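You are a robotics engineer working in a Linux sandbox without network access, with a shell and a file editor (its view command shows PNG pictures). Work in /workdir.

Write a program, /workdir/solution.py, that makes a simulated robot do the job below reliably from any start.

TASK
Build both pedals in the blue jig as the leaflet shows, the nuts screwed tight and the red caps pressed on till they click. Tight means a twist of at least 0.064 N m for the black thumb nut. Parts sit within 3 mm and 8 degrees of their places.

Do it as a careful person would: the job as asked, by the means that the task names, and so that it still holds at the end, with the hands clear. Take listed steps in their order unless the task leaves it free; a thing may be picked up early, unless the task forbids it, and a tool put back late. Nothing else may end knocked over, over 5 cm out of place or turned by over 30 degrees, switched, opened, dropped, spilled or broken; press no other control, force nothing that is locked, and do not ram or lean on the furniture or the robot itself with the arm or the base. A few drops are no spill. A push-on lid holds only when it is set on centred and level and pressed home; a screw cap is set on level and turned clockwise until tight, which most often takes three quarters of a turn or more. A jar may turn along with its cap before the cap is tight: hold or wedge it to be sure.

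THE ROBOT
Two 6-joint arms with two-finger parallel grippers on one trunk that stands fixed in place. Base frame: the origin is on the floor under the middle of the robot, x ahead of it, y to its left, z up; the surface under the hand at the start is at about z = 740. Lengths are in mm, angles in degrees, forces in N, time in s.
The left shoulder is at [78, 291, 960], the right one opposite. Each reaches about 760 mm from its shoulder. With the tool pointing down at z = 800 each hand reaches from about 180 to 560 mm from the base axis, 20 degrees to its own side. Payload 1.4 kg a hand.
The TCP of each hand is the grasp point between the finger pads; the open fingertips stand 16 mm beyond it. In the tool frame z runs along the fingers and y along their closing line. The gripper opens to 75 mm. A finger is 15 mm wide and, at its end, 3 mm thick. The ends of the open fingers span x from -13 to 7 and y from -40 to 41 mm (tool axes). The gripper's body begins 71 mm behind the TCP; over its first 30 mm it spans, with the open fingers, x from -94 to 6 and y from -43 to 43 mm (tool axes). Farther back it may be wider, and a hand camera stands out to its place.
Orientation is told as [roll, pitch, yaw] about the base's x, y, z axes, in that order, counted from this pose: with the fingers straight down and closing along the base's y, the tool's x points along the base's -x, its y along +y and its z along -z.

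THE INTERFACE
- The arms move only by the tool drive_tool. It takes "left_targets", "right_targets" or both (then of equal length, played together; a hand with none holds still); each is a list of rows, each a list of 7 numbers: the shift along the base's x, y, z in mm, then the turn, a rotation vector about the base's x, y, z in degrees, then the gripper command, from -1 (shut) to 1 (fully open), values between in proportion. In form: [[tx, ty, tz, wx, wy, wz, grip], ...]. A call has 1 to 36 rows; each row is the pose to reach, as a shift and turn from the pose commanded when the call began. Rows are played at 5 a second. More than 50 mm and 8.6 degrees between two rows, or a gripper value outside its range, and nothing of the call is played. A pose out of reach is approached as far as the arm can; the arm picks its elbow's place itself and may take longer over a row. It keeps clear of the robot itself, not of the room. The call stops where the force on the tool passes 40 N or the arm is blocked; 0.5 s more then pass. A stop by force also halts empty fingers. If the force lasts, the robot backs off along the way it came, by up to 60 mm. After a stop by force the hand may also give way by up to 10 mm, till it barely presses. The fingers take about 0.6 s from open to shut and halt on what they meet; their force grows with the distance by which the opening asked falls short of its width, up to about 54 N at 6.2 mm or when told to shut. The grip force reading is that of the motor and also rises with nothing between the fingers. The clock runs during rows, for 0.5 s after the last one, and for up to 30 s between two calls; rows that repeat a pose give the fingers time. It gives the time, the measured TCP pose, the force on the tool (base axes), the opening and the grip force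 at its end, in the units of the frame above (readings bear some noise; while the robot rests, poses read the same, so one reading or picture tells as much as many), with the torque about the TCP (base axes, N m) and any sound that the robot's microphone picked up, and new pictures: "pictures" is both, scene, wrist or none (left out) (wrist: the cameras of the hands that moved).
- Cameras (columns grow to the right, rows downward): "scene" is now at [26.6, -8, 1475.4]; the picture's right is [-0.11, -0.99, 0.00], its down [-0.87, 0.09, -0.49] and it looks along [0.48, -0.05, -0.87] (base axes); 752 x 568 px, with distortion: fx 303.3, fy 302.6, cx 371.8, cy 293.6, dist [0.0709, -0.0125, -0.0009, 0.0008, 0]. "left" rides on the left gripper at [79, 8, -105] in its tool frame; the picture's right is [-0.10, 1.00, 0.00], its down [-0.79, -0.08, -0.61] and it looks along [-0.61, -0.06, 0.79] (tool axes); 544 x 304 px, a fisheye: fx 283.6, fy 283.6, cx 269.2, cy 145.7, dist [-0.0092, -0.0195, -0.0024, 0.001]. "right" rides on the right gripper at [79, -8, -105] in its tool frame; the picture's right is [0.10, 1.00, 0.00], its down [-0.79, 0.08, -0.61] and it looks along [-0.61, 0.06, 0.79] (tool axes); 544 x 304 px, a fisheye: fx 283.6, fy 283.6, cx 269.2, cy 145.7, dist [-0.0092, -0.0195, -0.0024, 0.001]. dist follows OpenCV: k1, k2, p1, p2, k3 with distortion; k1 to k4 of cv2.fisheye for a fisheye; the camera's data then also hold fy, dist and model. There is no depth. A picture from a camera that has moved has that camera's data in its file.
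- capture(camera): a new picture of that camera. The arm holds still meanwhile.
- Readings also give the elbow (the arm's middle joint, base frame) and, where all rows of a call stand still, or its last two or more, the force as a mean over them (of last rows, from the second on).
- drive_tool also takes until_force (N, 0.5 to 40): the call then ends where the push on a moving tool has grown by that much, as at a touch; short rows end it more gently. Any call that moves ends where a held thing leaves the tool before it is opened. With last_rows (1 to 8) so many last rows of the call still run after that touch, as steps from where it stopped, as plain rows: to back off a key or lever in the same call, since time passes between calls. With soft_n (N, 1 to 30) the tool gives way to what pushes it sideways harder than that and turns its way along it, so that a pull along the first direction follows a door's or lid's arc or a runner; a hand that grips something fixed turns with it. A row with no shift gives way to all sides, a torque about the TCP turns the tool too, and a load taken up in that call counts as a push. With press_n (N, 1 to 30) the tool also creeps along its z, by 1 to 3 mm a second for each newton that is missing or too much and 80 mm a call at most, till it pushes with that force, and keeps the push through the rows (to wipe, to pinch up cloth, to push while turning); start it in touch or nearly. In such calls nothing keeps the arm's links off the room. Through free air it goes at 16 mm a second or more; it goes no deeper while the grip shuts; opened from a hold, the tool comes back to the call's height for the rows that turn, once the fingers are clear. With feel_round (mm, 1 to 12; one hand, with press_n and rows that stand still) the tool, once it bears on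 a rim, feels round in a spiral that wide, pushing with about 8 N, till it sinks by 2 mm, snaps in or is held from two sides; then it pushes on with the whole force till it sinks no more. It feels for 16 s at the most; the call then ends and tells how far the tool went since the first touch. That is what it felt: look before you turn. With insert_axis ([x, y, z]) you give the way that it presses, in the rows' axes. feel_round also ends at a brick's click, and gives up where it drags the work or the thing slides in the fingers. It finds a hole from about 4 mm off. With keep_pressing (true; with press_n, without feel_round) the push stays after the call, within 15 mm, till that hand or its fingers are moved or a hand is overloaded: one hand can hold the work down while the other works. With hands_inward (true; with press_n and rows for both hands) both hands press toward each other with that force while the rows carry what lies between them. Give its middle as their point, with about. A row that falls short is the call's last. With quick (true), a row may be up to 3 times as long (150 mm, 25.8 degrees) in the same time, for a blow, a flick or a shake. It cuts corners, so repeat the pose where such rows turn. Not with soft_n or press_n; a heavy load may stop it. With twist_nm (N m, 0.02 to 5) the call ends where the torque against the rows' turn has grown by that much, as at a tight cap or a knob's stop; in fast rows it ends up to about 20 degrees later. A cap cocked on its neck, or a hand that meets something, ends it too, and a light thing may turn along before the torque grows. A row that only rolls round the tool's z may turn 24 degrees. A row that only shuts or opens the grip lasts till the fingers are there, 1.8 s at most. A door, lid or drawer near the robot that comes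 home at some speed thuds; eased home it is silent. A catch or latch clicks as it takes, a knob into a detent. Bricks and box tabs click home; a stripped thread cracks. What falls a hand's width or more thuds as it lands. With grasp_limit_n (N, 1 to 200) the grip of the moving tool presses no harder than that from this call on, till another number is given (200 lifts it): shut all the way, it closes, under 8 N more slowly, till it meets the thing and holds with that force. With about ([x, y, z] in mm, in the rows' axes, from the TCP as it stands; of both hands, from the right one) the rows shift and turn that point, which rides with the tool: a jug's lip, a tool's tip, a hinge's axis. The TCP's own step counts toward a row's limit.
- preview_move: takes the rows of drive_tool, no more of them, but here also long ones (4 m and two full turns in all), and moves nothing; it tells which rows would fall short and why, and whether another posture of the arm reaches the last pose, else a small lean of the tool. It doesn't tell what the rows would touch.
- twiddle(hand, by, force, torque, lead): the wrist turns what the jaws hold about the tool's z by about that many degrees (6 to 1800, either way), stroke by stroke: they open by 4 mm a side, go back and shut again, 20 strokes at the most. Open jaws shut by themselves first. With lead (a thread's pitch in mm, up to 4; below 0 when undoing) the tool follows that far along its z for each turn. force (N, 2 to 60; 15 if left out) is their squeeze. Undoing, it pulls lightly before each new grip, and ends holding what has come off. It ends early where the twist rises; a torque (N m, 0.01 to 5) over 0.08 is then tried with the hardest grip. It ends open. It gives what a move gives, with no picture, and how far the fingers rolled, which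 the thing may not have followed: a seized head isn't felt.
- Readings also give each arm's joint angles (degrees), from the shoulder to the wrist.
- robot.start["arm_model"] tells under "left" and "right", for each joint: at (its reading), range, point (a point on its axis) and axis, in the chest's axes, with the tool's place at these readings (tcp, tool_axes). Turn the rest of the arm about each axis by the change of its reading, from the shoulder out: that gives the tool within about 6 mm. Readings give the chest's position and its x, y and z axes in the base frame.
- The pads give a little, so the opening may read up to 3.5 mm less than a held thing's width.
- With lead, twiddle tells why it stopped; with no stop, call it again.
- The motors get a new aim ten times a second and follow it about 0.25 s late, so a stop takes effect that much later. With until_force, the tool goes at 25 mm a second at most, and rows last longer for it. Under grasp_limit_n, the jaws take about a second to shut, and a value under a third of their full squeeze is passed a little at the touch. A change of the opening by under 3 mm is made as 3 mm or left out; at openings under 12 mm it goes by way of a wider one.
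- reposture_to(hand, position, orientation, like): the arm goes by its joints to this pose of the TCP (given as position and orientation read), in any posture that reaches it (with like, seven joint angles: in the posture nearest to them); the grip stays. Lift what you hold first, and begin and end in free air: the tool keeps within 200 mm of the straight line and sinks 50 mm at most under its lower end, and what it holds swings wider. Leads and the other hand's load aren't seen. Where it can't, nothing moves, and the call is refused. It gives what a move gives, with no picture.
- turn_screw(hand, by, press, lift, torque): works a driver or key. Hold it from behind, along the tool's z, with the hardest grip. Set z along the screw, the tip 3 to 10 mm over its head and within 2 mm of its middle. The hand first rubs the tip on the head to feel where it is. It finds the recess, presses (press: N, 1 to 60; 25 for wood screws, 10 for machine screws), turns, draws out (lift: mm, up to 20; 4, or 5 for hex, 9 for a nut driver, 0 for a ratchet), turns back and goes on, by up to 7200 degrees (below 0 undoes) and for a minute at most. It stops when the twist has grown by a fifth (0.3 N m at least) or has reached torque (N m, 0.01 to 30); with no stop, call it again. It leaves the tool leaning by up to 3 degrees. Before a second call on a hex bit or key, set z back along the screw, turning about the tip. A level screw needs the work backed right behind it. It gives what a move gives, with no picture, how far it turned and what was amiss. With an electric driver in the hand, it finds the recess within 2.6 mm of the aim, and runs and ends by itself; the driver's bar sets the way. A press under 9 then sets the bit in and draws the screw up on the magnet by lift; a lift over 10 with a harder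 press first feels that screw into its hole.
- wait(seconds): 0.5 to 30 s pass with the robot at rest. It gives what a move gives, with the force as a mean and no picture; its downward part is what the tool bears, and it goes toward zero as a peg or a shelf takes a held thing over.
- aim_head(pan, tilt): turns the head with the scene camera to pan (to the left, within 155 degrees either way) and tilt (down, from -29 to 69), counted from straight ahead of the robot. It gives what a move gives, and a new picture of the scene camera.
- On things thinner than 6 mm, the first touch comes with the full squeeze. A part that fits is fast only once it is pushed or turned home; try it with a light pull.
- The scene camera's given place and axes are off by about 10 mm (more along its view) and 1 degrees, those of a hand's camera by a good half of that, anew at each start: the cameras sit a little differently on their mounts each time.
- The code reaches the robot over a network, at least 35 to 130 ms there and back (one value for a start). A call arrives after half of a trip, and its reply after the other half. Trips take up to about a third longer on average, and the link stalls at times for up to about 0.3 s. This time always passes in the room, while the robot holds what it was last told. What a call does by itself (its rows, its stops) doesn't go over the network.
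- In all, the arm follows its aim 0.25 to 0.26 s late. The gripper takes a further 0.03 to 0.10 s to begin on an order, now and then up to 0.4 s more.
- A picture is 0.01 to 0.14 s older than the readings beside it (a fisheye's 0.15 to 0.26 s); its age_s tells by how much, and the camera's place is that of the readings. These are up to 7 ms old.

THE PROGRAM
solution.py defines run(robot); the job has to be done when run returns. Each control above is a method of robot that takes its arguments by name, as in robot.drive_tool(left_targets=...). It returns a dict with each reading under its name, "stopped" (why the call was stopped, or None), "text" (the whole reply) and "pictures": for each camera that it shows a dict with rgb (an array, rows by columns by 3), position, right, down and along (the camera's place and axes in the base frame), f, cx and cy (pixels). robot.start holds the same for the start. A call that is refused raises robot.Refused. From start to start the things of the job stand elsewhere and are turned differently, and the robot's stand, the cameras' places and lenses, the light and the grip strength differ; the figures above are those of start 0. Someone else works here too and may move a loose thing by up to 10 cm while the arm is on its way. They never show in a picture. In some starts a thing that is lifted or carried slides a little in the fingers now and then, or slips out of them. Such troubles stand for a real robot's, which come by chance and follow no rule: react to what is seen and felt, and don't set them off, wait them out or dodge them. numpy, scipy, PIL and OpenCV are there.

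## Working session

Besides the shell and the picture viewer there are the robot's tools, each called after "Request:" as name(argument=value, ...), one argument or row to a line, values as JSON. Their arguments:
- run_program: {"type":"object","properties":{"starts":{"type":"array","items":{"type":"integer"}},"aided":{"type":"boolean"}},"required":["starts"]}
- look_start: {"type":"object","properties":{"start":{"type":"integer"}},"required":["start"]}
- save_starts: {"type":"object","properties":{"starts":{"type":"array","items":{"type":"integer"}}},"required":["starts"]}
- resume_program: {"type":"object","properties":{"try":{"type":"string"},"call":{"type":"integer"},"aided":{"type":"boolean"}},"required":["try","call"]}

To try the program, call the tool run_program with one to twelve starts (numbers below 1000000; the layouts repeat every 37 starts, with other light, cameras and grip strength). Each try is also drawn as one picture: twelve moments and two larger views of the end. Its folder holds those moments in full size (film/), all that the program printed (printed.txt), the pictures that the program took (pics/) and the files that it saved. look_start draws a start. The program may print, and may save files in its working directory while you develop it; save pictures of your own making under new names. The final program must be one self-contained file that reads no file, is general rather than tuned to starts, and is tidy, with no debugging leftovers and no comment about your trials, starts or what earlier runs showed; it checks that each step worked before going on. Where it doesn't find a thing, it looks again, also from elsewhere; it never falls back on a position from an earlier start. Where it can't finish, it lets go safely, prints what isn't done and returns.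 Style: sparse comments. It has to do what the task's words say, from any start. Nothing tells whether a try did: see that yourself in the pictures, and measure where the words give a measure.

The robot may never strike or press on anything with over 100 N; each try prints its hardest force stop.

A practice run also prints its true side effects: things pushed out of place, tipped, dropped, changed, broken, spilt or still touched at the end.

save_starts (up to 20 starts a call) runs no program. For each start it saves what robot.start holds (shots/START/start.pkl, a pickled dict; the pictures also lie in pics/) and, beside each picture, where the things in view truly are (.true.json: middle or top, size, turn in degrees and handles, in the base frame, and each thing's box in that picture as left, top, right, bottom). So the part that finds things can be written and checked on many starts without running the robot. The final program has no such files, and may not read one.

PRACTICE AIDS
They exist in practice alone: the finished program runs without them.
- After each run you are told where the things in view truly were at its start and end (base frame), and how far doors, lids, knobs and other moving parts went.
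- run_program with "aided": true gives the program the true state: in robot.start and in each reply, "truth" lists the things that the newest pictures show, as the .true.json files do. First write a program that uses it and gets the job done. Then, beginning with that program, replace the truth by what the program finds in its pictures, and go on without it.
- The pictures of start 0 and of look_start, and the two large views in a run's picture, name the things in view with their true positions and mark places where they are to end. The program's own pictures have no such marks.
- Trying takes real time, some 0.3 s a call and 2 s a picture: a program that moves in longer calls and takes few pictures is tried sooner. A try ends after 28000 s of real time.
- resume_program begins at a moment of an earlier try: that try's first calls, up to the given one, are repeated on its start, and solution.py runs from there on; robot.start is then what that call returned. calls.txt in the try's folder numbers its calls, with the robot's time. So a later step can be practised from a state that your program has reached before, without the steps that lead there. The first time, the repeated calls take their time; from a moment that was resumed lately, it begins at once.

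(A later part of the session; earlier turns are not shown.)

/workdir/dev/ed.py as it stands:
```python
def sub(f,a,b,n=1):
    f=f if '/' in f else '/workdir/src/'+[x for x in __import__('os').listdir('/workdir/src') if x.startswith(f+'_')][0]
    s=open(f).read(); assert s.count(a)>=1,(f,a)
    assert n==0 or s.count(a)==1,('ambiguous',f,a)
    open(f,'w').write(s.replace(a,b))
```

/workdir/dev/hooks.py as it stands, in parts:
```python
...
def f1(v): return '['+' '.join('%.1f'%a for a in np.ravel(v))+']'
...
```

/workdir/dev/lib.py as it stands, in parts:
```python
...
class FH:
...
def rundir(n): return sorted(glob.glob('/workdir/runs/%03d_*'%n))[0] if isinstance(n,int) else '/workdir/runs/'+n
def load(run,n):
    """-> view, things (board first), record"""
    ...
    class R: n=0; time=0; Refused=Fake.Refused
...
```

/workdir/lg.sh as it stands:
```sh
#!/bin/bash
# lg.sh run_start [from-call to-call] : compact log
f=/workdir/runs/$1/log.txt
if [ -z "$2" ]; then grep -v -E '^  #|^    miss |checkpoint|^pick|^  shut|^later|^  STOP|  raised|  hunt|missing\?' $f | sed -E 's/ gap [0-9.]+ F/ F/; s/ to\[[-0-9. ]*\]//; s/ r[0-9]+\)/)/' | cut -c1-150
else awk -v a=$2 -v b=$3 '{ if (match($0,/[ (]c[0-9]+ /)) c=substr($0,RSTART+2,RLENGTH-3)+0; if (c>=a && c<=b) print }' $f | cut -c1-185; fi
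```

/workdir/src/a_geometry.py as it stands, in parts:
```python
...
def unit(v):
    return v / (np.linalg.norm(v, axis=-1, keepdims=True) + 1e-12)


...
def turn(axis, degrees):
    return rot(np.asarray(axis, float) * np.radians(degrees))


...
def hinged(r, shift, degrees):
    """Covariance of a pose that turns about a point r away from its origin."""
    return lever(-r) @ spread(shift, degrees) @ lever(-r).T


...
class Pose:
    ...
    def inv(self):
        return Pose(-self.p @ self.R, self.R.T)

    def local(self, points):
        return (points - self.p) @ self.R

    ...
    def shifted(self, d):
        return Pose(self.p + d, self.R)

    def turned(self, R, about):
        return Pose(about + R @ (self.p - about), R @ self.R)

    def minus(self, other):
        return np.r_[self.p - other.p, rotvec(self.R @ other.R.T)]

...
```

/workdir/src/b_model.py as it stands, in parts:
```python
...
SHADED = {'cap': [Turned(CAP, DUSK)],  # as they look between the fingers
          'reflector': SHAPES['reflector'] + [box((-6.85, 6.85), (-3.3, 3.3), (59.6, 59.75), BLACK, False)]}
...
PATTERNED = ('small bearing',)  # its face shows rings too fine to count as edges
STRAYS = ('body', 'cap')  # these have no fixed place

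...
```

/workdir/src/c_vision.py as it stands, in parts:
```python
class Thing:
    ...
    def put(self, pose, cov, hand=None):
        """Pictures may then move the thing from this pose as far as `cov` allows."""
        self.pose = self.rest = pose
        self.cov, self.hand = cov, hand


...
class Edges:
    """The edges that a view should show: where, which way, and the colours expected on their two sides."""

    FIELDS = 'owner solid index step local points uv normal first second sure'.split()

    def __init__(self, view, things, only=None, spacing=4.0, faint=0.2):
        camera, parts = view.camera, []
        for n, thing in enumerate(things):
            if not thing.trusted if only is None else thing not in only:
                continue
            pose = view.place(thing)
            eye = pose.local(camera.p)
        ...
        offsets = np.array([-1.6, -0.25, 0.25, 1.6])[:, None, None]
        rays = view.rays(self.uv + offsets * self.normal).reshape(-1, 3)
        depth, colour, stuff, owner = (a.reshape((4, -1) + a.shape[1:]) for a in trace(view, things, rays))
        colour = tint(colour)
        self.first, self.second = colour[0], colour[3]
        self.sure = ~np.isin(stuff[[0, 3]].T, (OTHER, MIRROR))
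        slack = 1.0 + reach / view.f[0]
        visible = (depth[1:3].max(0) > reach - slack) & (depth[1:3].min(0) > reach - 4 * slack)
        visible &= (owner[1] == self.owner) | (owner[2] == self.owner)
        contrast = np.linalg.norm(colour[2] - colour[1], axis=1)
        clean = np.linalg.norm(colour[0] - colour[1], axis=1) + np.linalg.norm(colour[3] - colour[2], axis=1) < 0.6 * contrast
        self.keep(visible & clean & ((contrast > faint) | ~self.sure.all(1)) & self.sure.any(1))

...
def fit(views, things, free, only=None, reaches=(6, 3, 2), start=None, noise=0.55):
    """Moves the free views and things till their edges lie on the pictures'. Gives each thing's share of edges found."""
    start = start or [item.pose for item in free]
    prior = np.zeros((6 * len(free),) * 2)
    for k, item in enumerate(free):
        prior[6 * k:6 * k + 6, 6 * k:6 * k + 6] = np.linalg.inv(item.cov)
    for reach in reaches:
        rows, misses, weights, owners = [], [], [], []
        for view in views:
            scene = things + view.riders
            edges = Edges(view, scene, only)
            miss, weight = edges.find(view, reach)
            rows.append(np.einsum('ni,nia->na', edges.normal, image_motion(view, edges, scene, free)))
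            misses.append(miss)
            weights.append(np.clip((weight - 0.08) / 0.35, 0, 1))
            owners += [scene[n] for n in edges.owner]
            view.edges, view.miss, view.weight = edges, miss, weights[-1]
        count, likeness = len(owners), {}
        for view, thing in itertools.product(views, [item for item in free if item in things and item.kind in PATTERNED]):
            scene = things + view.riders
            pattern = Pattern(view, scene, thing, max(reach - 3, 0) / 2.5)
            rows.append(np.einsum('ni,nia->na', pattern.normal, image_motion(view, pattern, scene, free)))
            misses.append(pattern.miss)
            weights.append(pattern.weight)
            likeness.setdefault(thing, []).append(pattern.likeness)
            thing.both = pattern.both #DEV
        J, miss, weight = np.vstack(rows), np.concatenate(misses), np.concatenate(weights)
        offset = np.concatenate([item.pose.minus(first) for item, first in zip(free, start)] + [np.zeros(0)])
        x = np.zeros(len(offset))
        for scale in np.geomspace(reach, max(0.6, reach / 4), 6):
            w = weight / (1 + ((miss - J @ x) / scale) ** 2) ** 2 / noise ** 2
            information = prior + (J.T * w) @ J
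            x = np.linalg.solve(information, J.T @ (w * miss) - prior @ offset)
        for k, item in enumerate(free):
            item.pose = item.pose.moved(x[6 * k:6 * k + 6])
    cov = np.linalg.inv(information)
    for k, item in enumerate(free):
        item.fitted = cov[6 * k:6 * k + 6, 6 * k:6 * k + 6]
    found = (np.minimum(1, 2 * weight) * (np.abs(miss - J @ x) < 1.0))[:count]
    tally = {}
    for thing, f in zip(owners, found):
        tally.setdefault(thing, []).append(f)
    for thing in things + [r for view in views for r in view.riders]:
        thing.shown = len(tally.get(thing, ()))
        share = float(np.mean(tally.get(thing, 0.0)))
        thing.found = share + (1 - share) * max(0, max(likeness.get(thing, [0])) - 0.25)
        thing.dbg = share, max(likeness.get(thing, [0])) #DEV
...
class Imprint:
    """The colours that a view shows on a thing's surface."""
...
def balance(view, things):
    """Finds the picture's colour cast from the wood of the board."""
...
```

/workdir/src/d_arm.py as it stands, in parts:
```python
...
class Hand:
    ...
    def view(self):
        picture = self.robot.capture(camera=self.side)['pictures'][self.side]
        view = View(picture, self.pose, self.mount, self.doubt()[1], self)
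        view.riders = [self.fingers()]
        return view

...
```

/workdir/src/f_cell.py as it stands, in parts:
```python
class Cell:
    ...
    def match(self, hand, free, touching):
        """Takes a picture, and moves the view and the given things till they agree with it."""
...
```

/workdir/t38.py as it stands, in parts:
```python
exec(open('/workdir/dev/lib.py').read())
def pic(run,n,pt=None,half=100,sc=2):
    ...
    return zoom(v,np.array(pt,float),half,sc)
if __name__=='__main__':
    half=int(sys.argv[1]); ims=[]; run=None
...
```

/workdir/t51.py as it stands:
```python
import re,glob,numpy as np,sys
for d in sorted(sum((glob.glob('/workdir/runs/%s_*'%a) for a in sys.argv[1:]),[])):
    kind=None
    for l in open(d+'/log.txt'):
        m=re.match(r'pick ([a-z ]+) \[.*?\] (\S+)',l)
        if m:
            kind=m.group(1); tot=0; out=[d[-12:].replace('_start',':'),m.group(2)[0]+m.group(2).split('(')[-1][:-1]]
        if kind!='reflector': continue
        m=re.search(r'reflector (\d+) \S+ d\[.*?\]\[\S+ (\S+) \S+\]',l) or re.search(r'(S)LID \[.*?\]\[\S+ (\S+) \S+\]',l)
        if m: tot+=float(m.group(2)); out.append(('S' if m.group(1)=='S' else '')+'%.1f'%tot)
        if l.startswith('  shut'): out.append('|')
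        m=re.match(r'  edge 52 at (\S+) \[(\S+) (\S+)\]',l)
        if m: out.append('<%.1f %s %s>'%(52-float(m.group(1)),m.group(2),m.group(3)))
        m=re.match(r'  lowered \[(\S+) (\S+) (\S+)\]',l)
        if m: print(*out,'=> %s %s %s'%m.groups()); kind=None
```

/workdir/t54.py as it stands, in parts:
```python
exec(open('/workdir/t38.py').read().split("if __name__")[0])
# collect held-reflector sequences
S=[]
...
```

```bash
cd /workdir && cat t38.py | head -30; cat > t55.py <<'E'
exec(open('/workdir/dev/lib.py').read())
import re
def seqs(run):
    out=[];cur=None
    for l in open(rundir(run)+'/log.txt'):
        m=re.match(r'pick ([a-z ]+) \[.*?\] (\S+)',l)
        if m:
            cur=None
            if m.group(1)=='reflector': cur=dict(run=run,name=m.group(2),looks=[],held=False); out.append(cur)
        if cur is None: continue
        if l.startswith('  shut'): cur['held']=True
        m=re.match(r'  #(\d+) c\d+ .*\| reflector',l)
        if m and cur['held']: cur['looks'].append(int(m.group(1)))
        m=re.match(r'  edge 52 at (\S+) \[(\S+) (\S+)\]',l)
        if m: cur['looks'].append('<%.1f>'%(52-float(m.group(1))))
        if l.startswith('  lowered') or l.startswith('  down'): cur=None
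    return out
class C:
    def __init__(s,T): s.T=T
    def scene(s): return s.T
def follow2(cell, view, part, ang, sig, pen):
    pose, rest, cov, shown, pads = part.pose, part.rest, part.cov, np.clip(part.shown, 10, 150), Z * 7
    best, slid, change = max(part.found + 0.13, 0.55 if shown < 150 else 0.45), None, part.imprint.change(view, part)
    part.cov = hinged(pads - pose.p, (sig[0], 0.3, 3), (1.5, sig[1], 3))
    for way in (0,4,-4,8,13):
      for a in ang:
        part.pose = pose.turned(turn(Y, a), pads).shifted(-view.pose.R[2] * way)
        fit([view], cell.scene(), [part], only=[part], reaches=(8, 5, 3, 2))
        score = part.found * min(1, part.shown / shown) - 2.5 * max(0, part.imprint.change(view, part) - change)-pen*abs(a)
        if score > best and (part.pose @ part.skin)[:, 2].min() < 11:
            best, slid = score, part.pose
    part.pose, part.rest, part.cov = slid or pose, slid or rest, cov
    return slid is not None
def replay(s,shift,deg,ang=(0,),sig=(1,1),pen=0):
    out=[];part=None
    for n in s['looks']:
        if isinstance(n,str): out.append(n); continue
        v,T,r=load(s['run'],n)
        held=[t for t in T if t.hand is not None]
        if not held: continue
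        t=held[0]; t.solids=SHADED['reflector']
        if part is None:
            p0=t.before; part=t; part.put(p0,hinged(p0.R@(Z*53),shift,deg),t.hand); first=True
        else:
            part.hand=t.hand; T[T.index(t)]=part; first=False
        balance(v,T)
        fit([v],T,[part],only=[part],reaches=(6,3,2),start=[part.rest]); f=part.found; sh=part.shown; tag=''
        if first: part.imprint=Imprint(v,T,part)
        if f<0.75 and follow2(C(T),v,part,ang,sig,pen): tag='S'
        part.imprint=Imprint(v,T,part)
        if first: part.rest=part.pose
        d=part.pose.minus(p0); 
        out.append('%s%.1f,%.1f/%.0f°(%d)'%(tag,d[0],d[2],np.degrees(d[4]),100*f))
    return out
if __name__=='__main__':
    for d in sorted(sum((glob.glob('/workdir/runs/%s*'%a) for a in sys.argv[1:]),[])):
        for s in seqs(os.path.basename(d)):
            print(s['run'][-3:],s['name'][0]+s['name'].split('(')[-1][:-1],*replay(s,(.8,.3,.8),(1,.5,1.5)),flush=True)
E
export OMP_NUM_THREADS=1; (timeout 550 python3 t55.py 029 > /tmp/a1.txt 2>&1 & timeout 550 python3 t55.py 027 > /tmp/a2.txt 2>&1; wait); cat /tmp/a1.txt /tmp/a2.txt | cut -c1-230
```

```text
exec(open('/workdir/dev/lib.py').read())
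def pic(run,n,pt=None,half=100,sc=2):
    v,T,r=load(run,n); balance(v,T)
    e=Edges(v,T+v.riders); v.edges=e; v.miss,w=e.find(v,2); v.weight=np.clip((w-.08)/.35,0,1)
    if pt is None: pt=v.pose@np.array([0,0,10.])
    return zoom(v,np.array(pt,float),half,sc)
if __name__=='__main__':
    half=int(sys.argv[1]); ims=[]; run=None
    for a in sys.argv[2:]:
        if 'start' in a: run=a
        else: ims.append(pic(run,int(a),None,half,200/half))
    sheet(ims,4)
151 r0,25 -0.1,-0.1/-0°(75) -0.3,-0.3/-0°(90) -0.2,-0.0/-0°(92) <4.1>
151 r0,35 -0.6,-0.5/-0°(81) -0.4,-0.1/-0°(92) <5.1>
151 l0,35 -0.2,-0.2/-0°(75) -0.2,-0.1/-0°(89) -0.2,-0.1/-0°(85) -0.4,0.0/-0°(88) -0.4,0.0/-0°(85) <5.8>
151 l0,30 0.0,0.0/-0°(67) -0.7,0.3/-0°(89) -0.7,-0.0/-0°(93) -0.7,0.2/-0°(90) <6.3>
153 r0,15 -0.1,-0.1/-0°(84) 0.2,0.1/-0°(89) <6.3>
153 r0,15 -0.0,-0.0/0°(78) -0.7,0.4/-0°(93) <5.6>
153 r0,15 0.2,0.1/-0°(78) 0.2,0.1/-0°(96) 0.3,0.1/-0°(94) 0.1,0.1/-0°(93) 0.1,0.2/-0°(98) <5.5>
153 l0,15 -0.9,-0.4/-0°(72) -1.0,-0.3/-0°(95) -1.0,-0.3/-0°(93) <4.3>
157 r0,25 -0.5,-0.3/-0°(82) -0.7,-0.1/-0°(94) -0.6,-0.2/-0°(97) -0.5,-0.2/-0°(95) -0.8,0.0/-0°(96) <5.6>
157 r0,35 -0.8,-0.7/-0°(72) -0.2,0.2/-0°(80) <6.8>
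157 l0,30 0.4,0.0/0°(62) -1.0,-0.8/-0°(93) -1.0,-0.6/-0°(92) <4.8>
157 l0,20 -0.5,-0.6/0°(79) -1.2,-0.3/-0°(84) -1.2,-0.2/-0°(90) -1.2,-0.2/-0°(90) -1.1,-0.2/-0°(86) <4.2>
165 r0,15 0.3,-0.4/0°(83) 0.4,-0.9/0°(88) -0.2,-0.6/-0°(93) -0.0,-0.7/-0°(96) 0.0,-0.7/-0°(94) <4.7>
165 r0,15 0.5,-0.2/0°(82) 0.0,-0.1/-0°(100) -0.1,-0.1/-0°(96) 0.0,-0.1/-0°(99) <5.0>
165 r0,15 0.3,-0.2/0°(80) 0.3,-0.4/-0°(93) <4.5>
165 l0,15 0.2,-0.0/0°(67) -0.0,0.2/-0°(93) <6.8>
172 r0,25 -1.1,-0.9/-0°(76) -1.3,-0.8/-0°(97) -1.4,-0.8/-0°(97) -1.3,-1.0/-0°(98) -1.4,-0.9/-0°(96) <6.3>
172 r0,35 -0.5,-0.3/-0°(81) -0.3,0.6/-0°(90) -0.3,0.5/-0°(90) -0.2,0.5/-0°(93) -0.2,0.5/-0°(93) <4.6>
172 l0,35
172 l0,30 0.2,-0.1/-0°(56) -0.4,0.2/-0°(86) -0.6,0.2/-0°(87) <5.9>
172 l0,20 -0.5,-0.3/-0°(60) -0.5,-0.3/-0°(82) -0.7,-0.3/-0°(80) <3.8>
178 r0,25 -0.5,-0.3/-0°(82) -0.7,-0.3/-0°(92) -0.9,-0.1/-0°(97) -0.8,-0.2/-0°(90) -0.8,-0.1/-0°(96) <5.5>
178 r0,30 -0.3,-0.2/-0°(81) -0.8,0.1/-0°(91) -0.8,0.2/-0°(90) -0.8,0.1/-0°(93) -0.8,0.1/-0°(94) <4.8>
178 r0,40 -1.7,-1.2/-0°(78) -2.1,-1.7/-0°(88) -2.6,-1.3/-0°(92) <4.9>
178 l0,45 0.1,0.6/-0°(61) -0.3,-0.3/-0°(81) -0.8,0.3/-0°(79) <3.7>
179 r0,25 0.1,0.1/-0°(75) -0.3,0.4/-0°(93) -0.4,0.3/-0°(96) <6.9>
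179 r0,30 -0.1,-0.0/0°(70) -0.4,-0.1/-0°(91) <5.2>
179 r0,40 -0.1,-0.2/0°(80) -0.2,0.1/-0°(86) -0.3,0.0/-0°(81) -0.3,-0.0/-0°(84) -0.3,-0.0/-0°(81) <5.6>
179 l0,40 0.2,-1.5/0°(77) 1.2,-2.8/0°(83) 1.2,-2.7/0°(86) <1.9> 0.8,-2.3/0°(80) 1.1,-2.7/0°(82) 1.0,-2.5/0°(80) 1.2,-2.8/0°(82) 0.9,-2.4/0°(83) <2.8>
183 r0,35 0.2,0.1/0°(74) -0.4,-0.2/-0°(88) -0.1,0.1/-0°(90) -0.0,0.0/-0°(88) 0.0,0.1/-0°(87) <7.2>
183 l0,35 -0.2,-0.2/-0°(81) -0.5,-0.3/-0°(85) -0.6,-0.3/-0°(85) -0.6,-0.1/-0°(91) <4.6>
183 l0,25 -0.1,-0.2/-0°(72) -0.1,0.0/-0°(91) <5.4>
183 l0,20 0.1,-0.0/-0°(69) -0.2,-0.3/-0°(88) -0.2,-0.4/-0°(82) -0.2,-0.3/-0°(80) -0.2,0.1/-0°(88) <5.0>
113 r0,45 -0.1,-0.2/-0°(71) -0.4,-0.4/-0°(82) -0.2,-0.1/-0°(88) <6.5>
113 l0,45 0.2,0.2/-0°(74) -0.1,-0.2/-0°(87) 0.3,-0.1/0°(85) -0.1,-0.1/-0°(87) 0.3,-0.1/0°(90) <4.9>
113 l0,35 -0.4,-0.1/-0°(78) -0.6,0.1/-0°(81) -0.8,0.3/-0°(83) -0.8,0.2/-0°(92) -0.7,0.2/-0°(92) <4.6>
113 l0,30 0.3,0.2/-0°(62) -0.5,0.3/-0°(94) -0.6,0.4/-0°(93) <4.1>
119 r0,15 0.3,-0.4/0°(78) 0.3,-0.7/-0°(91) 0.4,-0.8/-0°(94) 0.3,-0.6/-0°(94) 0.5,-0.8/0°(94) <6.3>
119 r0,20 0.1,-0.5/0°(79) -0.5,-0.6/-0°(93) -0.5,-0.4/-0°(89) -0.5,-0.7/-0°(93) -0.5,-0.7/-0°(90) <5.6>
119 r0,30 1.5,-0.0/0°(72) 1.2,-1.1/0°(80) 1.1,-1.2/0°(80) 1.2,-1.0/0°(80) 1.2,-1.1/0°(87) 1.1,-1.0/0°(90) <1.9> 1.2,-1.1/0°(86) 1.1,-1.2/0°(87) 1.1,-1.1/0°(86) 1.1,-1.2/0°(81) <7.6>
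119 l0,30 -0.2,-0.5/0°(70) -0.5,0.1/-0°(91) -0.4,-0.2/-0°(91) -0.6,0.1/-0°(92) -0.6,0.0/-0°(95) <6.4>
122 r0,30 -0.6,-0.4/-0°(71) -0.5,-0.6/-0°(92) -0.5,-0.7/-0°(93) <5.7>
122 r0,35 -0.1,0.0/-0°(77) -0.9,0.0/-0°(85) -0.7,-0.2/-0°(82) -0.8,-0.1/-0°(85) -0.9,-0.1/-0°(85) <5.4>
122 l0,30 0.1,0.1/-0°(78) -0.6,-0.1/-0°(93) -0.6,0.1/-0°(91) -0.6,0.1/-0°(87) <4.0>
122 l0,20 -0.3,-0.3/-0°(72) -0.6,-0.6/-0°(95) -0.7,-0.6/-0°(97) -0.7,-0.1/-0°(95) <6.4>
130 r0,30 -1.1,-0.8/-0°(71) -1.4,-0.9/-0°(90) -1.5,-1.0/-0°(92) -1.5,-0.9/-0°(92) -1.5,-0.8/-0°(93) <4.7>
130 r0,40 0.7,0.6/0°(80) 0.8,0.6/0°(78) -1.7,-0.1/-0°(91) <4.2>
130 l0,30 -0.0,-0.0/-0°(75) -1.0,-0.5/-0°(95) -1.1,-0.6/-0°(95) -1.1,-0.6/-0°(93) <6.4>
130 l0,25 0.1,0.1/-0°(64) 0.3,-0.1/-0°(97) -0.3,0.2/-0°(98) -0.3,0.1/-0°(94) -0.3,0.1/-0°(91) <5.1>
133 r0,30 -0.1,-0.1/-0°(77) -0.4,0.2/-0°(88) -0.5,0.2/-0°(93) -0.4,0.1/-0°(92) -0.5,0.1/-0°(90) <6.2>
133 r0,40 -1.3,-1.0/-0°(83) -0.4,0.2/-0°(92) <6.0>
133 l0,45 0.5,0.2/0°(69) -0.6,0.5/-0°(85) <4.8>
133 l0,35 -0.2,-0.3/-0°(68) -0.5,0.1/-0°(87) -0.5,0.0/-0°(87) -0.4,-0.1/-0°(87) <4.5>
136 r0,35 -1.3,-1.0/-0°(71) -0.7,-0.4/-0°(89) -0.7,-0.4/-0°(91) -0.6,-0.5/-0°(88) <5.6>
136 r0,45 -0.2,-0.3/-0°(85) -0.3,-0.4/-0°(80) <4.5>
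136 l0,35 0.1,-0.2/0°(81) -0.0,-0.1/-0°(91) <7.3>
136 l0,30 0.2,-0.2/0°(74) -0.6,-0.0/-0°(90) -0.6,-0.1/-0°(83)
136 l0,30 -0.2,0.3/-0°(87) -0.1,0.1/-0°(83) -0.3,0.3/-0°(89) -0.3,0.3/-0°(92) -0.2,0.3/-0°(94) <5.0>
144 r0,30 0.1,0.1/-0°(71) -0.3,0.3/-0°(89) -0.1,0.1/-0°(87) <7.0>
144 r0,35 -0.5,-0.1/-0°(75) -0.5,0.4/-0°(86) <6.2>
144 l0,45 -0.6,-1.4/0°(81) -0.2,-2.0/0°(81) -0.2,-1.8/0°(82) -0.5,-1.8/0°(85) -0.2,-1.9/0°(76) -0.1,-1.9/0°(82) <2.1> -0.2,-1.8/0°(83) -0.6,-1.5/0°(83) -0.8,-1.2/-0°(86) -0.4,-1.7/0°(82) <7.1>
144 l0,35 -0.1,-0.7/0°(82) 0.2,-1.2/0°(85) -0.4,-0.5/-0°(78) -0.3,-0.7/-0°(79) <5.0>
```

```bash
cd /workdir && python3 - <<'E'
exec(open('/workdir/dev/ed.py').read())
print(open('/workdir/dev/ed.py').read())
E
./lg.sh 029_start179 700 760 | grep -v "^    miss" | tail -45 | cut -c1-170
```

```text
def sub(f,a,b,n=1):
    f=f if '/' in f else '/workdir/src/'+[x for x in __import__('os').listdir('/workdir/src') if x.startswith(f+'_')][0]
    s=open(f).read(); assert s.count(a)>=1,(f,a)
    assert n==0 or s.count(a)==1,('ambiguous',f,a)
    open(f,'w').write(s.replace(a,b))

  #206 c701 r 959 0.81 e[-0.4 0.0 -0.0][0.0 0.1 0.1] | reflector 36 0.54 d[0.1 -0.1 0.0][-0.3 0.4 0.2]
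  shut gap 6.0 F[1.5 1.3 0.5] lag[-0.1 -0.3 0.0]
  #207 c704 r 1005 0.83 e[-0.1 -0.2 -0.4][-0.0 -0.0 -0.0] | reflector 40 0.71 d[-0.1 0.6 -0.0][-0.3 -0.0 0.6]
  #208 c707 r 666 0.86 e[-0.4 0.6 -0.8][-0.0 -0.1 0.1] | reflector 38 0.91 d[-0.4 -0.0 0.1][0.2 -0.4 0.2] | body 126 0.79 d[-0.0 -0.0 -0.0][-0.0 0.4 0.4]
  edge 52 at 46.8 [-0.3 0.3] gap 6.0 F[-1.1 -1.1 1.0] lag[-0.1 -0.4 0.7]
  lowered [-0.2 -0.0 9.2] gap 6.0 F[1.9 1.2 2.4] lag[-0.3 0.2 0.4]
  #209 c711 r 1098 0.81 e[-0.1 0.2 0.6][-0.1 -0.2 -0.0]
  in seat reflector [-0.1 0.2 -0.1] 0.77 24 True
== checkpoint (c712 t1414 r2287) {'drive_tool': 1738, 'aim_head': 3, 'capture': 330, 'wait': 2}
route reflector r(0,40)(0,40) g[0.0 53.0] d10 to[149.8 27.1] 4.4  (c712 t1414 r2287)
pick reflector [88.0 165.0 0.0] r(0,40)(0,40) g[0.0 53.0] d10 to[149.8 27.1] (c712 t1414 r2287)
  #210 c714 r 967 0.86 e[1.0 -0.8 -0.3][-0.1 0.1 0.1] | reflector 50 0.93 d[-0.1 0.2 -0.0][0.1 -0.3 -0.3]
  #211 c716 r 954 0.86 e[0.2 -0.1 0.3][0.0 0.1 0.1] | reflector 36 0.56 d[0.1 -0.1 0.1][-0.3 0.3 0.3]
  shut gap 6.0 F[1.9 0.9 1.2] lag[-0.0 -0.1 0.2]
  #212 c719 r 973 0.86 e[0.5 -0.3 -0.9][-0.0 0.0 -0.0] | reflector 37 0.80 d[-0.1 0.4 -0.2][0.1 0.1 0.5]
  #213 c722 r 485 0.95 e[-0.2 0.5 0.9][-0.1 -0.1 0.1] | reflector 38 0.84 d[-0.4 0.2 0.7][-0.1 -0.8 0.2] | body 143 0.87 d[-0.1 -0.1 0.0][0.1 -0.1 0.1]
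  #214 c724 r 500 0.89 e[-0.2 -0.1 -0.5][-0.0 0.0 0.0] | reflector 36 0.81 d[-0.1 0.0 -0.1][-0.0 0.1 0.0] | body 153 0.83 d[-0.0 -0.0 -0.0][0.0 -0.0 -0.1]
  #215 c726 r 501 0.91 e[-0.1 -0.1 0.0][-0.0 -0.0 -0.0] | reflector 36 0.81 d[0.1 -0.0 -0.1][0.0 0.1 -0.0] | body 153 0.84 d[0.0 0.0 0.0][-0.0 0.0 0.0]
  #216 c728 r 501 0.89 e[0.0 -0.0 -0.0][0.0 -0.0 -0.0] | reflector 36 0.83 d[-0.0 -0.0 0.0][0.0 -0.0 -0.0] | body 153 0.84 d[0.0 -0.0 0.0][-0.0 -0.0 -0.1]
  edge 52 at 46.4 [0.1 -0.5] gap 6.0 F[0.8 -0.8 0.7] lag[0.2 -0.5 0.4]
  lowered [0.6 -0.5 8.6] gap 6.0 F[-0.7 -0.3 0.8] lag[0.2 0.4 0.1]
  #217 c732 r 985 0.84 e[-0.0 0.5 -0.2][-0.1 -0.1 -0.0]
  in seat reflector [0.5 -0.1 0.1] 0.64 24 True
== checkpoint (c733 t1443 r2332) {'drive_tool': 1768, 'aim_head': 3, 'capture': 344, 'wait': 2}
route reflector l(0,40)(0,40) g[0.0 53.0] d10 to[149.8 100.9] 3.8  (c733 t1443 r2332)
pick reflector [88.0 220.0 0.0] l(0,40)(0,40) g[0.0 53.0] d10 to[149.8 100.9] (c733 t1443 r2332)
  #218 c737 l 743 0.90 e[-0.2 -1.2 0.0][0.1 0.0 -0.2] | reflector 50 0.85 d[-0.1 -0.1 0.0][-0.0 -0.3 0.1]
  #219 c739 l 827 0.90 e[0.9 1.2 -0.1][0.1 -0.0 0.3] | reflector 78 0.61 d[-0.0 0.2 -0.0][0.4 0.1 -0.3]
  shut gap 6.2 F[1.0 -0.3 -0.7] lag[-0.1 -0.5 0.7]
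  #220 c742 l 788 0.90 e[-0.2 0.2 -0.5][0.0 0.1 -0.0] | reflector 80 0.79 d[1.0 0.1 -2.3][0.1 1.9 0.2]
  #221 c745 l 499 0.82 e[0.0 0.5 -0.3][-0.0 0.0 0.1] | reflector 82 0.87 d[-0.6 0.1 0.5][0.1 -1.1 0.2] | body 135 0.72 d[-0.0 -0.1 0.0][-0.2 0.1 0.2]
  #222 c747 l 520 0.73 e[-1.4 -0.4 -0.5][-0.1 -0.3 0.6] | reflector 81 0.79 d[2.5 -0.0 -2.8][0.0 3.6 -0.0]
  edge 52 at 50.1 [-0.9 -0.7] gap 6.2 F[0.6 0.2 2.6] lag[0.8 0.3 4.1]
  #223 c750 l 461 0.82 e[0.4 1.4 -1.1][0.1 0.0 0.1] | reflector 82 0.81 d[-0.6 -0.0 0.7][-0.0 -0.8 -0.0] | body 127 0.66 d[0.1 -0.0 0.0][0.1 0.2 -0.2]
  #224 c752 l 410 0.87 e[0.2 -0.0 0.7][-0.0 -0.1 -0.1] | reflector 82 0.84 d[0.6 0.0 -0.7][0.0 0.8 0.0] | body 88 0.73 d[0.1 0.1 -0.0][0.1 0.2 -0.2]
  #225 c754 l 456 0.83 e[-0.2 0.2 -1.1][-0.1 0.1 -0.1] | reflector 80 0.80 d[-0.3 -0.1 0.4][0.0 -0.5 -0.1] | body 124 0.69 d[-0.1 -0.0 0.0][-0.1 -0.2 0.1]
  #226 c756 l 405 0.85 e[0.4 0.3 0.3][-0.0 -0.1 -0.0] | reflector 81 0.84 d[0.4 0.0 -0.5][-0.0 0.6 0.1] | body 89 0.73 d[0.0 -0.0 -0.0][-0.0 0.1 -0.2]
  #227 c758 l 465 0.59 e[0.6 -1.0 -1.6][-0.5 -0.2 0.4] | reflector 76 0.83 d[-0.5 0.0 0.7][-0.1 -0.7 0.0]
  edge 52 at 49.2 [1.9 1.5] gap 6.2 F[2.3 -0.4 3.6] lag[1.8 0.3 4.7]
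  lowered [27.1 -0.8 41.4] gap 6.5 F[-2.8 3.5 14.8] lag[23.9 -0.1 32.5]
```

```bash
cd /workdir && python3 - <<'E'
exec(open('/workdir/dev/ed.py').read())
sub('c',"FIELDS = 'owner solid index step local points uv normal first second sure'.split()","FIELDS = 'owner solid index step local points uv normal first second sure outward'.split()")
sub('c',"        visible &= (owner[1] == self.owner) | (owner[2] == self.owner)\n","        visible &= (owner[1] == self.owner) | (owner[2] == self.owner)\n        self.outward = 1.0 * (owner[1] == self.owner) - (owner[2] == self.owner)\n")
sub('c',"""    prior = np.zeros((6 * len(free),) * 2)
""","""    prior = np.eye(6 * len(free) + 1) / GLARE ** 2
""")
sub('c',"""        rows, misses, weights, owners = [], [], [], []
""","""        rows, misses, weights, owners, swell = [], [], [], [], []
""")
sub('c',"""            owners += [scene[n] for n in edges.owner]
""","""            owners += [scene[n] for n in edges.owner]
            swell.append(edges.outward * np.array([thing.kind in GLARING for thing in scene])[edges.owner])
""")
sub('c',"""            weights.append(pattern.weight)
""","""            weights.append(pattern.weight)
            swell.append(0 * pattern.miss)
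""")
sub('c',"""J, miss, weight = np.vstack(rows), np""","""J, miss, weight = np.c_[np.vstack(rows), np.concatenate(swell)], np""")
sub('c',"""zip(free, start)] + [np.zeros(0)])""","""zip(free, start)] + [np.zeros(1)])""")
sub('c',"""    cov = np.linalg.inv(information)
    for k, item in enumerate(free):
        item.fitted""","""    cov = np.linalg.inv(information)
    fit.swell = x[-1] #DEV
    for k, item in enumerate(free):
        item.fitted""")
sub('b',"""STRAYS = (""","""GLARING, GLARE = ('reflector',), 0.4  # its outline may show wider by about so many pixels
STRAYS = (""")
E
grep -n "fit(" src/*.py | grep -v "^src/c_vision" | cut -c1-170
python3 - <<'E'
s=open('/workdir/t55.py').read()
s=s.replace("cur['looks'].append('<%.1f>'%(52-float(m.group(1))))","cur['looks'].append((52-float(m.group(1)),float(m.group(2)),float(m.group(3))))")
s=s.replace("        if isinstance(n,str): out.append(n); continue\n","""        if isinstance(n,tuple):
            dd=v.pose.R@(part.pose.p-old.p); aw=unit((v.pose.p-Pose(*r['base']).local(np.array([78,291*(1 if r['side']=='left' else -1),960.])))*(1,1,0))
            o=np.array(n[1:])+np.array([aw,np.cross(Z,aw)])@dd; ob=np.array([aw,np.cross(Z,aw)])[:,:2].T
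            out.append('<%.1f old%s new%s>'%(n[0],f1(ob@n[1:]),f1(ob@o))); RES.append((n[0],*(ob@n[1:]),*(ob@o))); continue
""")
s=s.replace("t=held[0]; t.solids","t=held[0]; old=t.pose; t.solids")
s=s.replace("def replay(","RES=[]\ndef replay(")
s=s.replace("out.append('%s%.1f,%.1f/%.0f°(%d)'%(tag,d[0],d[2],np.degrees(d[4]),100*f))","out.append('%s%.1f,%.1f/%.1f'%(tag,d[0],d[2],sw))")
s=s.replace("f=part.found;","f=part.found; sw=fit.swell;")
s=s.replace("(.8,.3,.8),(1,.5,1.5)","(.6,.3,.6),(1,.6,1.5)")
s+="""    R=np.array(RES); p=R[R[:,0]>3.5]; print('pass',len(p),p[:,1:].mean(0),p[:,1:].std(0))
"""
open('/workdir/t55.py','w').write(s)
E
export OMP_NUM_THREADS=1; (timeout 550 python3 t55.py 029 > /tmp/a1.txt 2>&1 & timeout 550 python3 t55.py 027 > /tmp/a2.txt 2>&1; wait); cat /tmp/a1.txt /tmp/a2.txt | sed -E 's/ [-S0-9.,\/]+ [-S0-9.,\/]+ [-S0-9.,\/]+ ([-S0-9.,\/]+ <)/ .. \1/g' | cut -c1-200
```

```text
src/d_arm.py:262:        found = fit([view], [fingers], [fingers], reaches=(5, 3, 2, 2), start=[Pose()], noise=0.4)
src/f_cell.py:70:            share = fit([view], scene, items, reaches=reaches, start=start)
src/g_find.py:179:            fit([seen], cell.scene(), [seen], reaches=(5, 3, 2, 2))
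src/g_find.py:240:        fit(views, known + [thing], [thing], only=[thing], reaches=(5, 4, 3, 2))
src/h_work.py:25:        fit([view], cell.scene(), [part], only=[part], reaches=(8, 5, 3, 2))
src/i_steps.py:57:            fit([view], cell.scene(), [part], only=[part], reaches=(4, 2, 2))
151 r0,25 -0.1,-0.0/0.1 -0.5,-0.0/0.2 -0.4,0.2/0.1 <4.1 old[0.4 -0.4] new[0.2 -0.4]>
151 r0,35 -0.7,-0.5/0.1 -0.5,0.0/0.1 <5.1 old[0.3 0.7] new[-0.1 0.7]>
151 l0,35 -0.1,-0.2/0.1 .. -0.2,-0.0/0.3 <5.8 old[-0.3 0.7] new[-0.8 0.7]>
151 l0,30 .. -0.7,0.3/0.2 <6.3 old[-0.1 0.7] new[-0.3 0.7]>
153 r0,15 -0.1,-0.0/0.1 0.1,0.2/0.1 <6.3 old[-0.2 0.0] new[-0.9 -0.1]>
153 r0,15 -0.0,-0.0/0.0 -0.6,0.2/-0.1 <5.6 old[0.2 0.8] new[0.1 0.8]>
153 r0,15 0.2,0.2/0.0 .. -0.1,0.4/0.2 <5.5 old[0.0 0.1] new[0.2 0.1]>
153 l0,15 -0.9,-0.5/-0.1 -1.2,-0.2/0.3 -1.2,-0.2/0.3 <4.3 old[0.2 0.3] new[0.5 0.2]>
157 r0,25 -0.5,-0.2/0.1 .. -0.8,-0.0/-0.0 <5.6 old[0.4 0.2] new[0.0 0.2]>
157 r0,35 -0.8,-0.6/0.2 -0.1,0.0/-0.1 <6.8 old[0.1 -0.2] new[-0.2 -0.1]>
157 l0,30 0.3,0.1/0.3 -1.3,-0.3/0.3 -1.3,-0.2/0.3 <4.8 old[0.3 -0.4] new[0.5 -0.5]>
157 l0,20 -0.4,-0.5/0.2 .. -1.3,-0.1/0.4 <4.2 old[0.5 0.7] new[0.5 0.5]>
165 r0,15 0.0,-0.1/0.3 .. -0.7,-0.1/0.2 <4.7 old[-0.2 -0.9] new[-0.0 -0.9]>
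165 r0,15 .. -0.4,0.3/0.2 <5.0 old[0.2 -0.2] new[0.5 -0.2]>
165 r0,15 0.2,0.1/0.3 -0.2,0.2/0.3 <4.5 old[-0.9 1.0] new[-0.9 1.1]>
165 l0,15 0.2,0.1/0.2 -0.2,0.4/0.3 <6.8 old[0.5 0.3] new[0.7 0.2]>
172 r0,25 -1.1,-0.8/0.2 .. -1.5,-0.7/0.1 <6.3 old[1.2 -0.4] new[1.2 -0.3]>
172 r0,35 -0.4,-0.3/0.0 .. -0.3,0.3/0.1 <4.6 old[1.0 0.4] new[0.8 0.3]>
172 l0,35
172 l0,30 -0.1,-0.2/-0.6 -0.0,-0.1/-0.0 -0.5,0.1/-0.1 <5.9 old[-0.1 -0.0] new[0.0 -0.0]>
172 l0,20 -0.3,-0.4/-0.6 -0.6,-0.2/0.2 -1.0,-0.1/0.2 <3.8 old[0.2 1.6] new[0.8 2.1]>
178 r0,25 -0.5,-0.3/0.2 .. -0.8,-0.1/0.1 <5.5 old[0.4 -0.1] new[0.2 -0.1]>
178 r0,30 -0.3,-0.1/0.0 .. -0.9,0.2/0.1 <4.8 old[0.0 0.0] new[-0.1 -0.0]>
178 r0,40 -0.3,-0.2/0.1 -1.8,-0.9/0.2 -2.1,-1.1/0.2 <4.9 old[0.5 0.7] new[-2.1 0.6]>
178 l0,45 0.0,0.2/-0.6 -0.4,0.0/0.3 -0.8,0.3/0.2 <3.7 old[1.2 -0.6] new[-0.0 -0.4]>
179 r0,25 0.0,0.1/-0.0 -0.4,0.4/0.1 -0.6,0.5/0.1 <6.9 old[0.0 0.0] new[-0.2 -0.0]>
179 r0,30 -0.1,-0.1/-0.0 -0.5,0.2/0.2 <5.2 old[-0.4 0.2] new[-0.3 0.1]>
179 r0,40 -0.1,-0.1/0.2 .. -0.2,0.0/0.1 <5.6 old[0.3 -0.4] new[-0.1 -0.5]>
179 l0,40 -0.5,-0.4/0.4 -1.1,0.2/0.6 -0.4,-0.5/0.6 <1.9 old[-1.1 -0.2] new[4.1 -0.2]> -0.6,-0.3/0.5 .. -0.4,-0.5/0.5 <2.8 old[2.4 0.4] new[6.9 0.4]>
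183 r0,35 0.2,0.1/-0.0 .. 0.1,0.1/0.1 <7.2 old[0.5 -0.5] new[-0.1 -0.5]>
183 l0,35 .. -0.8,-0.1/0.2 <4.6 old[-0.1 0.0] new[-0.3 0.1]>
183 l0,25 -0.2,-0.2/-0.4 -0.5,0.2/-0.0 <5.4 old[0.1 -0.4] new[-0.3 -0.3]>
183 l0,20 0.0,-0.0/-0.3 .. -0.4,0.2/0.2 <5.0 old[0.2 -0.6] new[0.2 -0.6]>
pass 31 [ 0.21  0.11 -0.    0.12] [0.42 0.55 0.61 0.59]
113 r0,45 -0.1,-0.2/-0.2 -0.4,-0.4/-0.0 -0.5,-0.0/-0.2 <6.5 old[1.0 -0.2] new[0.3 -0.3]>
113 l0,45 0.1,0.0/-0.3 .. 0.0,0.3/0.3 <4.9 old[0.9 1.4] new[-0.9 1.6]>
113 l0,35 -0.4,-0.2/-0.3 .. -0.8,0.2/0.1 <4.6 old[0.9 0.4] new[0.7 0.4]>
113 l0,30 0.3,0.1/-0.2 -0.7,0.7/0.3 -0.8,0.7/0.3 <4.1 old[0.8 0.1] new[1.1 0.1]>
119 r0,15 0.1,0.0/0.3 .. -0.3,0.0/0.3 <6.3 old[-0.6 0.8] new[0.2 0.8]>
119 r0,20 -0.1,-0.1/0.2 .. -0.9,-0.1/0.2 <5.6 old[-0.6 0.5] new[-0.6 0.4]>
119 r0,30 0.5,0.3/0.3 0.3,0.2/0.5 .. 0.3,0.1/0.4 <1.9 old[3.0 -2.4] new[6.6 -2.3]> .. 0.2,0.1/0.4 <7.6 old[-1.5 -0.4] new[2.5 -0.4]>
119 l0,30 -0.1,-0.4/0.0 .. -0.7,0.3/0.3 <6.4 old[0.3 -0.2] new[0.3 -0.2]>
122 r0,30 -0.5,-0.6/-0.4 -0.4,-0.7/-0.0 -0.5,-0.7/-0.0 <5.7 old[0.5 0.0] new[-0.3 -0.1]>
122 r0,35 0.3,0.1/-0.6 .. -0.7,-0.2/-0.2 <5.4 old[0.5 0.4] new[-0.5 0.2]>
122 l0,30 .. -0.5,0.1/0.1 <4.0 old[0.2 -0.1] new[-0.3 -0.1]>
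122 l0,20 .. -0.9,0.0/0.2 <6.4 old[-0.0 0.4] new[-0.4 0.4]>
130 r0,30 -1.0,-0.7/0.0 .. -1.7,-0.6/0.2 <4.7 old[1.3 0.9] new[0.1 0.9]>
130 r0,40 0.6,0.5/-0.2 0.8,0.6/0.0 -1.6,-0.1/0.0 <4.2 old[0.3 0.4] new[-1.4 0.3]>
130 l0,30 .. -1.2,-0.3/0.2 <6.4 old[0.7 0.3] new[-0.1 0.3]>
130 l0,25 0.1,0.1/-0.3 .. -0.6,0.3/0.3 <5.1 old[-0.3 -0.1] new[-0.1 -0.1]>
133 r0,30 -0.1,-0.1/0.0 .. -0.6,0.1/0.0 <6.2 old[0.4 -0.7] new[0.1 -0.7]>
133 r0,40 -1.4,-0.8/0.1 -0.4,-0.5/0.1 <6.0 old[0.0 -0.1] new[-0.6 -0.1]>
133 l0,45 0.5,0.2/0.2 -0.1,0.2/0.3 <4.8 old[-0.5 0.3] new[-1.0 0.5]>
133 l0,35 .. -0.2,-0.0/0.4 <4.5 old[-0.3 0.3] new[-0.8 0.4]>
136 r0,35 .. -0.7,-0.2/0.0 <5.6 old[0.3 -0.2] new[-0.3 -0.2]>
136 r0,45 -0.2,-0.2/0.1 -0.5,-0.2/0.2 <4.5 old[0.1 0.3] new[-0.5 0.2]>
136 l0,35 0.2,-0.2/0.1 0.2,-0.2/0.3 <7.3 old[-0.4 0.1] new[-0.9 0.1]>
136 l0,30 0.2,-0.0/0.1 -0.6,0.1/0.0 -0.6,0.1/0.0
136 l0,30 -0.4,0.4/0.2 .. -0.6,0.8/0.4 <5.0 old[-0.4 -0.2] new[0.5 -0.2]>
144 r0,30 0.1,0.0/-0.1 -0.3,0.2/-0.0 -0.1,0.1/-0.1 <7.0 old[-0.3 -0.2] new[-0.5 -0.2]>
144 r0,35 -0.3,-0.0/-0.2 -0.4,0.2/-0.2 <6.2 old[-0.1 0.7] new[-0.6 0.7]>
144 l0,45 -0.9,-0.6/0.4 -0.9,-0.7/0.4 .. -0.9,-0.6/0.4 <2.1 old[3.0 -0.1] new[6.9 -0.1]> .. -1.2,-0.5/0.5 <7.1 old[-0.6 -0.0] new[1.5 0.1]>
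144 l0,35 .. -0.6,0.1/0.5 <5.0 old[0.2 0.5] new[0.2 0.6]>
pass 28 [ 0.11  0.19 -0.08  0.18] [0.61 0.43 0.8  0.46]
```

```bash
cd /workdir && grep -n -A14 "^pick reflector.*r(0,40)(0,40)" runs/029_start178/log.txt | cut -c1-190; cat t52.py
```

```text
495:pick reflector [88.0 165.0 0.0] r(0,40)(0,40) g[0.0 53.0] d12 to[149.8 27.1] (c643 t1281 r2068)
496-  #190 c645 r 1011 0.86 e[1.1 -1.5 -1.2][-0.2 0.2 0.0] | reflector 50 0.92 d[-0.1 0.0 -0.1][-0.0 -0.3 -0.2]
497-  #191 c647 r 994 0.87 e[0.9 -0.8 -0.3][-0.0 0.0 -0.0] | reflector 50 0.70 d[0.0 -0.0 0.0][0.0 0.2 -0.4]
498-    miss -0.2 -0.4 2.3 [0.0 -0.3 0.4] gap 16.3 F[0.5 0.3 1.5] lag[-0.3 0.1 2.3]
499-  shut gap 5.9 F[-1.4 -3.0 -0.8] lag[0.1 -0.2 0.0]
500-  #192 c650 r 1031 0.88 e[0.4 -0.7 -1.1][-0.1 0.2 -0.0] | reflector 58 0.78 d[-0.7 0.4 0.1][-0.0 -0.6 0.7]
501-  #193 c653 r 595 0.96 e[-0.0 -0.2 0.1][-0.1 -0.2 0.1] | reflector 56 0.87 d[-2.7 -0.1 1.0][0.3 -2.5 0.1] | body 181 0.89 d[-0.2 -0.3 0.0][0.1 -0.1 -0.5]
502-    miss 1.0 -0.3 2.7 [-0.3 -2.6 0.3] gap 5.9 F[-0.2 0.3 1.3] lag[0.2 -0.3 1.9]
503-  #194 c655 r 627 0.94 e[-0.0 -0.2 -0.2][-0.0 -0.1 0.1] | reflector 55 0.89 d[-0.3 0.1 -0.1][0.1 -0.2 0.3] | body 184 0.81 d[0.0 0.1 0.0][0.0 0.0 0.1]
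504-    miss 0.0 -0.0 0.5 [-0.3 -0.4 -0.0] gap 5.9 F[-4.7 -2.7 -0.8] lag[0.1 0.1 0.3]
505-  edge 52 at 47.1 [0.8 0.4] gap 5.9 F[2.3 1.4 0.2] lag[0.8 -0.1 1.1]
506-  lowered [2.4 1.0 14.6] gap 5.9 F[-0.7 0.5 1.6] lag[2.3 0.1 4.1]
507-  #195 c659 r 1093 0.80 e[0.4 -0.9 -0.2][-0.1 -0.2 -0.2]
508-  in seat reflector [0.4 0.0 0.2] 0.46 24 True
509-== checkpoint (c660 t1308 r2108) {'drive_tool': 1616, 'aim_head': 2, 'capture': 329, 'wait': 2}
exec(open('/workdir/t38.py').read().split("if __name__")[0])
ims=[]
for a in sys.argv[1:]:
    if 'start' in a: run=a; continue
    v,T,r=load(run,int(a)); t=[t for t in T if t.kind=='reflector' and (t.hand is not None or t.free)][0]
    if t.hand is not None: t.solids=SHADED['reflector']
    P=v.place(t); balance(v,T); e=Edges(v,T+v.riders,only=[t]); v.edges=e; v.miss,w=e.find(v,2); v.weight=np.clip((w-.08)/.35,0,1)
    x,y=v.size-1-v.project(P@(Z*30)); y=min(y,304-90)
    ims.append(draw(v,4,(int(x-22),int(y-90),int(x+22),int(y+90))))
sheet(ims,9)
```

```bash
cd /workdir && sed -e "s/(.6,.3,.6),(1,.6,1.5))/(.6,.3,.6),(1,.6,1.5),(0,10,-10),(3,8))/" t55.py > t56.py && export OMP_NUM_THREADS=1; (timeout 550 python3 t56.py 029 025 > /tmp/a1.txt 2>&1 & timeout 550 python3 t56.py 027 026 > /tmp/a2.txt 2>&1; wait); cat /tmp/a1.txt /tmp/a2.txt | wc -l; cat /tmp/a1.txt /tmp/a2.txt | grep -E "S|pass|Error" | cut -c1-220; python3 t51.py 025 026 027 029 | grep S | cut -c1-200
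```

```text
54
pass 43 [0.2  0.08 0.15 0.08] [0.46 0.55 0.68 0.59]
FileNotFoundError: [Errno 2] No such file or directory: '/workdir/runs/026_start48/log.txt'
/025:44 l0,15 -0.2 0.0 | 0.0 S-0.9 0.2 0.2 S-3.4 -3.2 -3.4 <6.0 -0.3 -0.4> => 0.2 1.0 11.6Traceback (most recent call last):
  File "/workdir/t51.py", line 4, in <module>
    for l in open(d+'/log.txt'):
             ~~~~^^^^^^^^^^^^^^
FileNotFoundError: [Errno 2] No such file or directory: '/workdir/runs/026_start48/log.txt'
```

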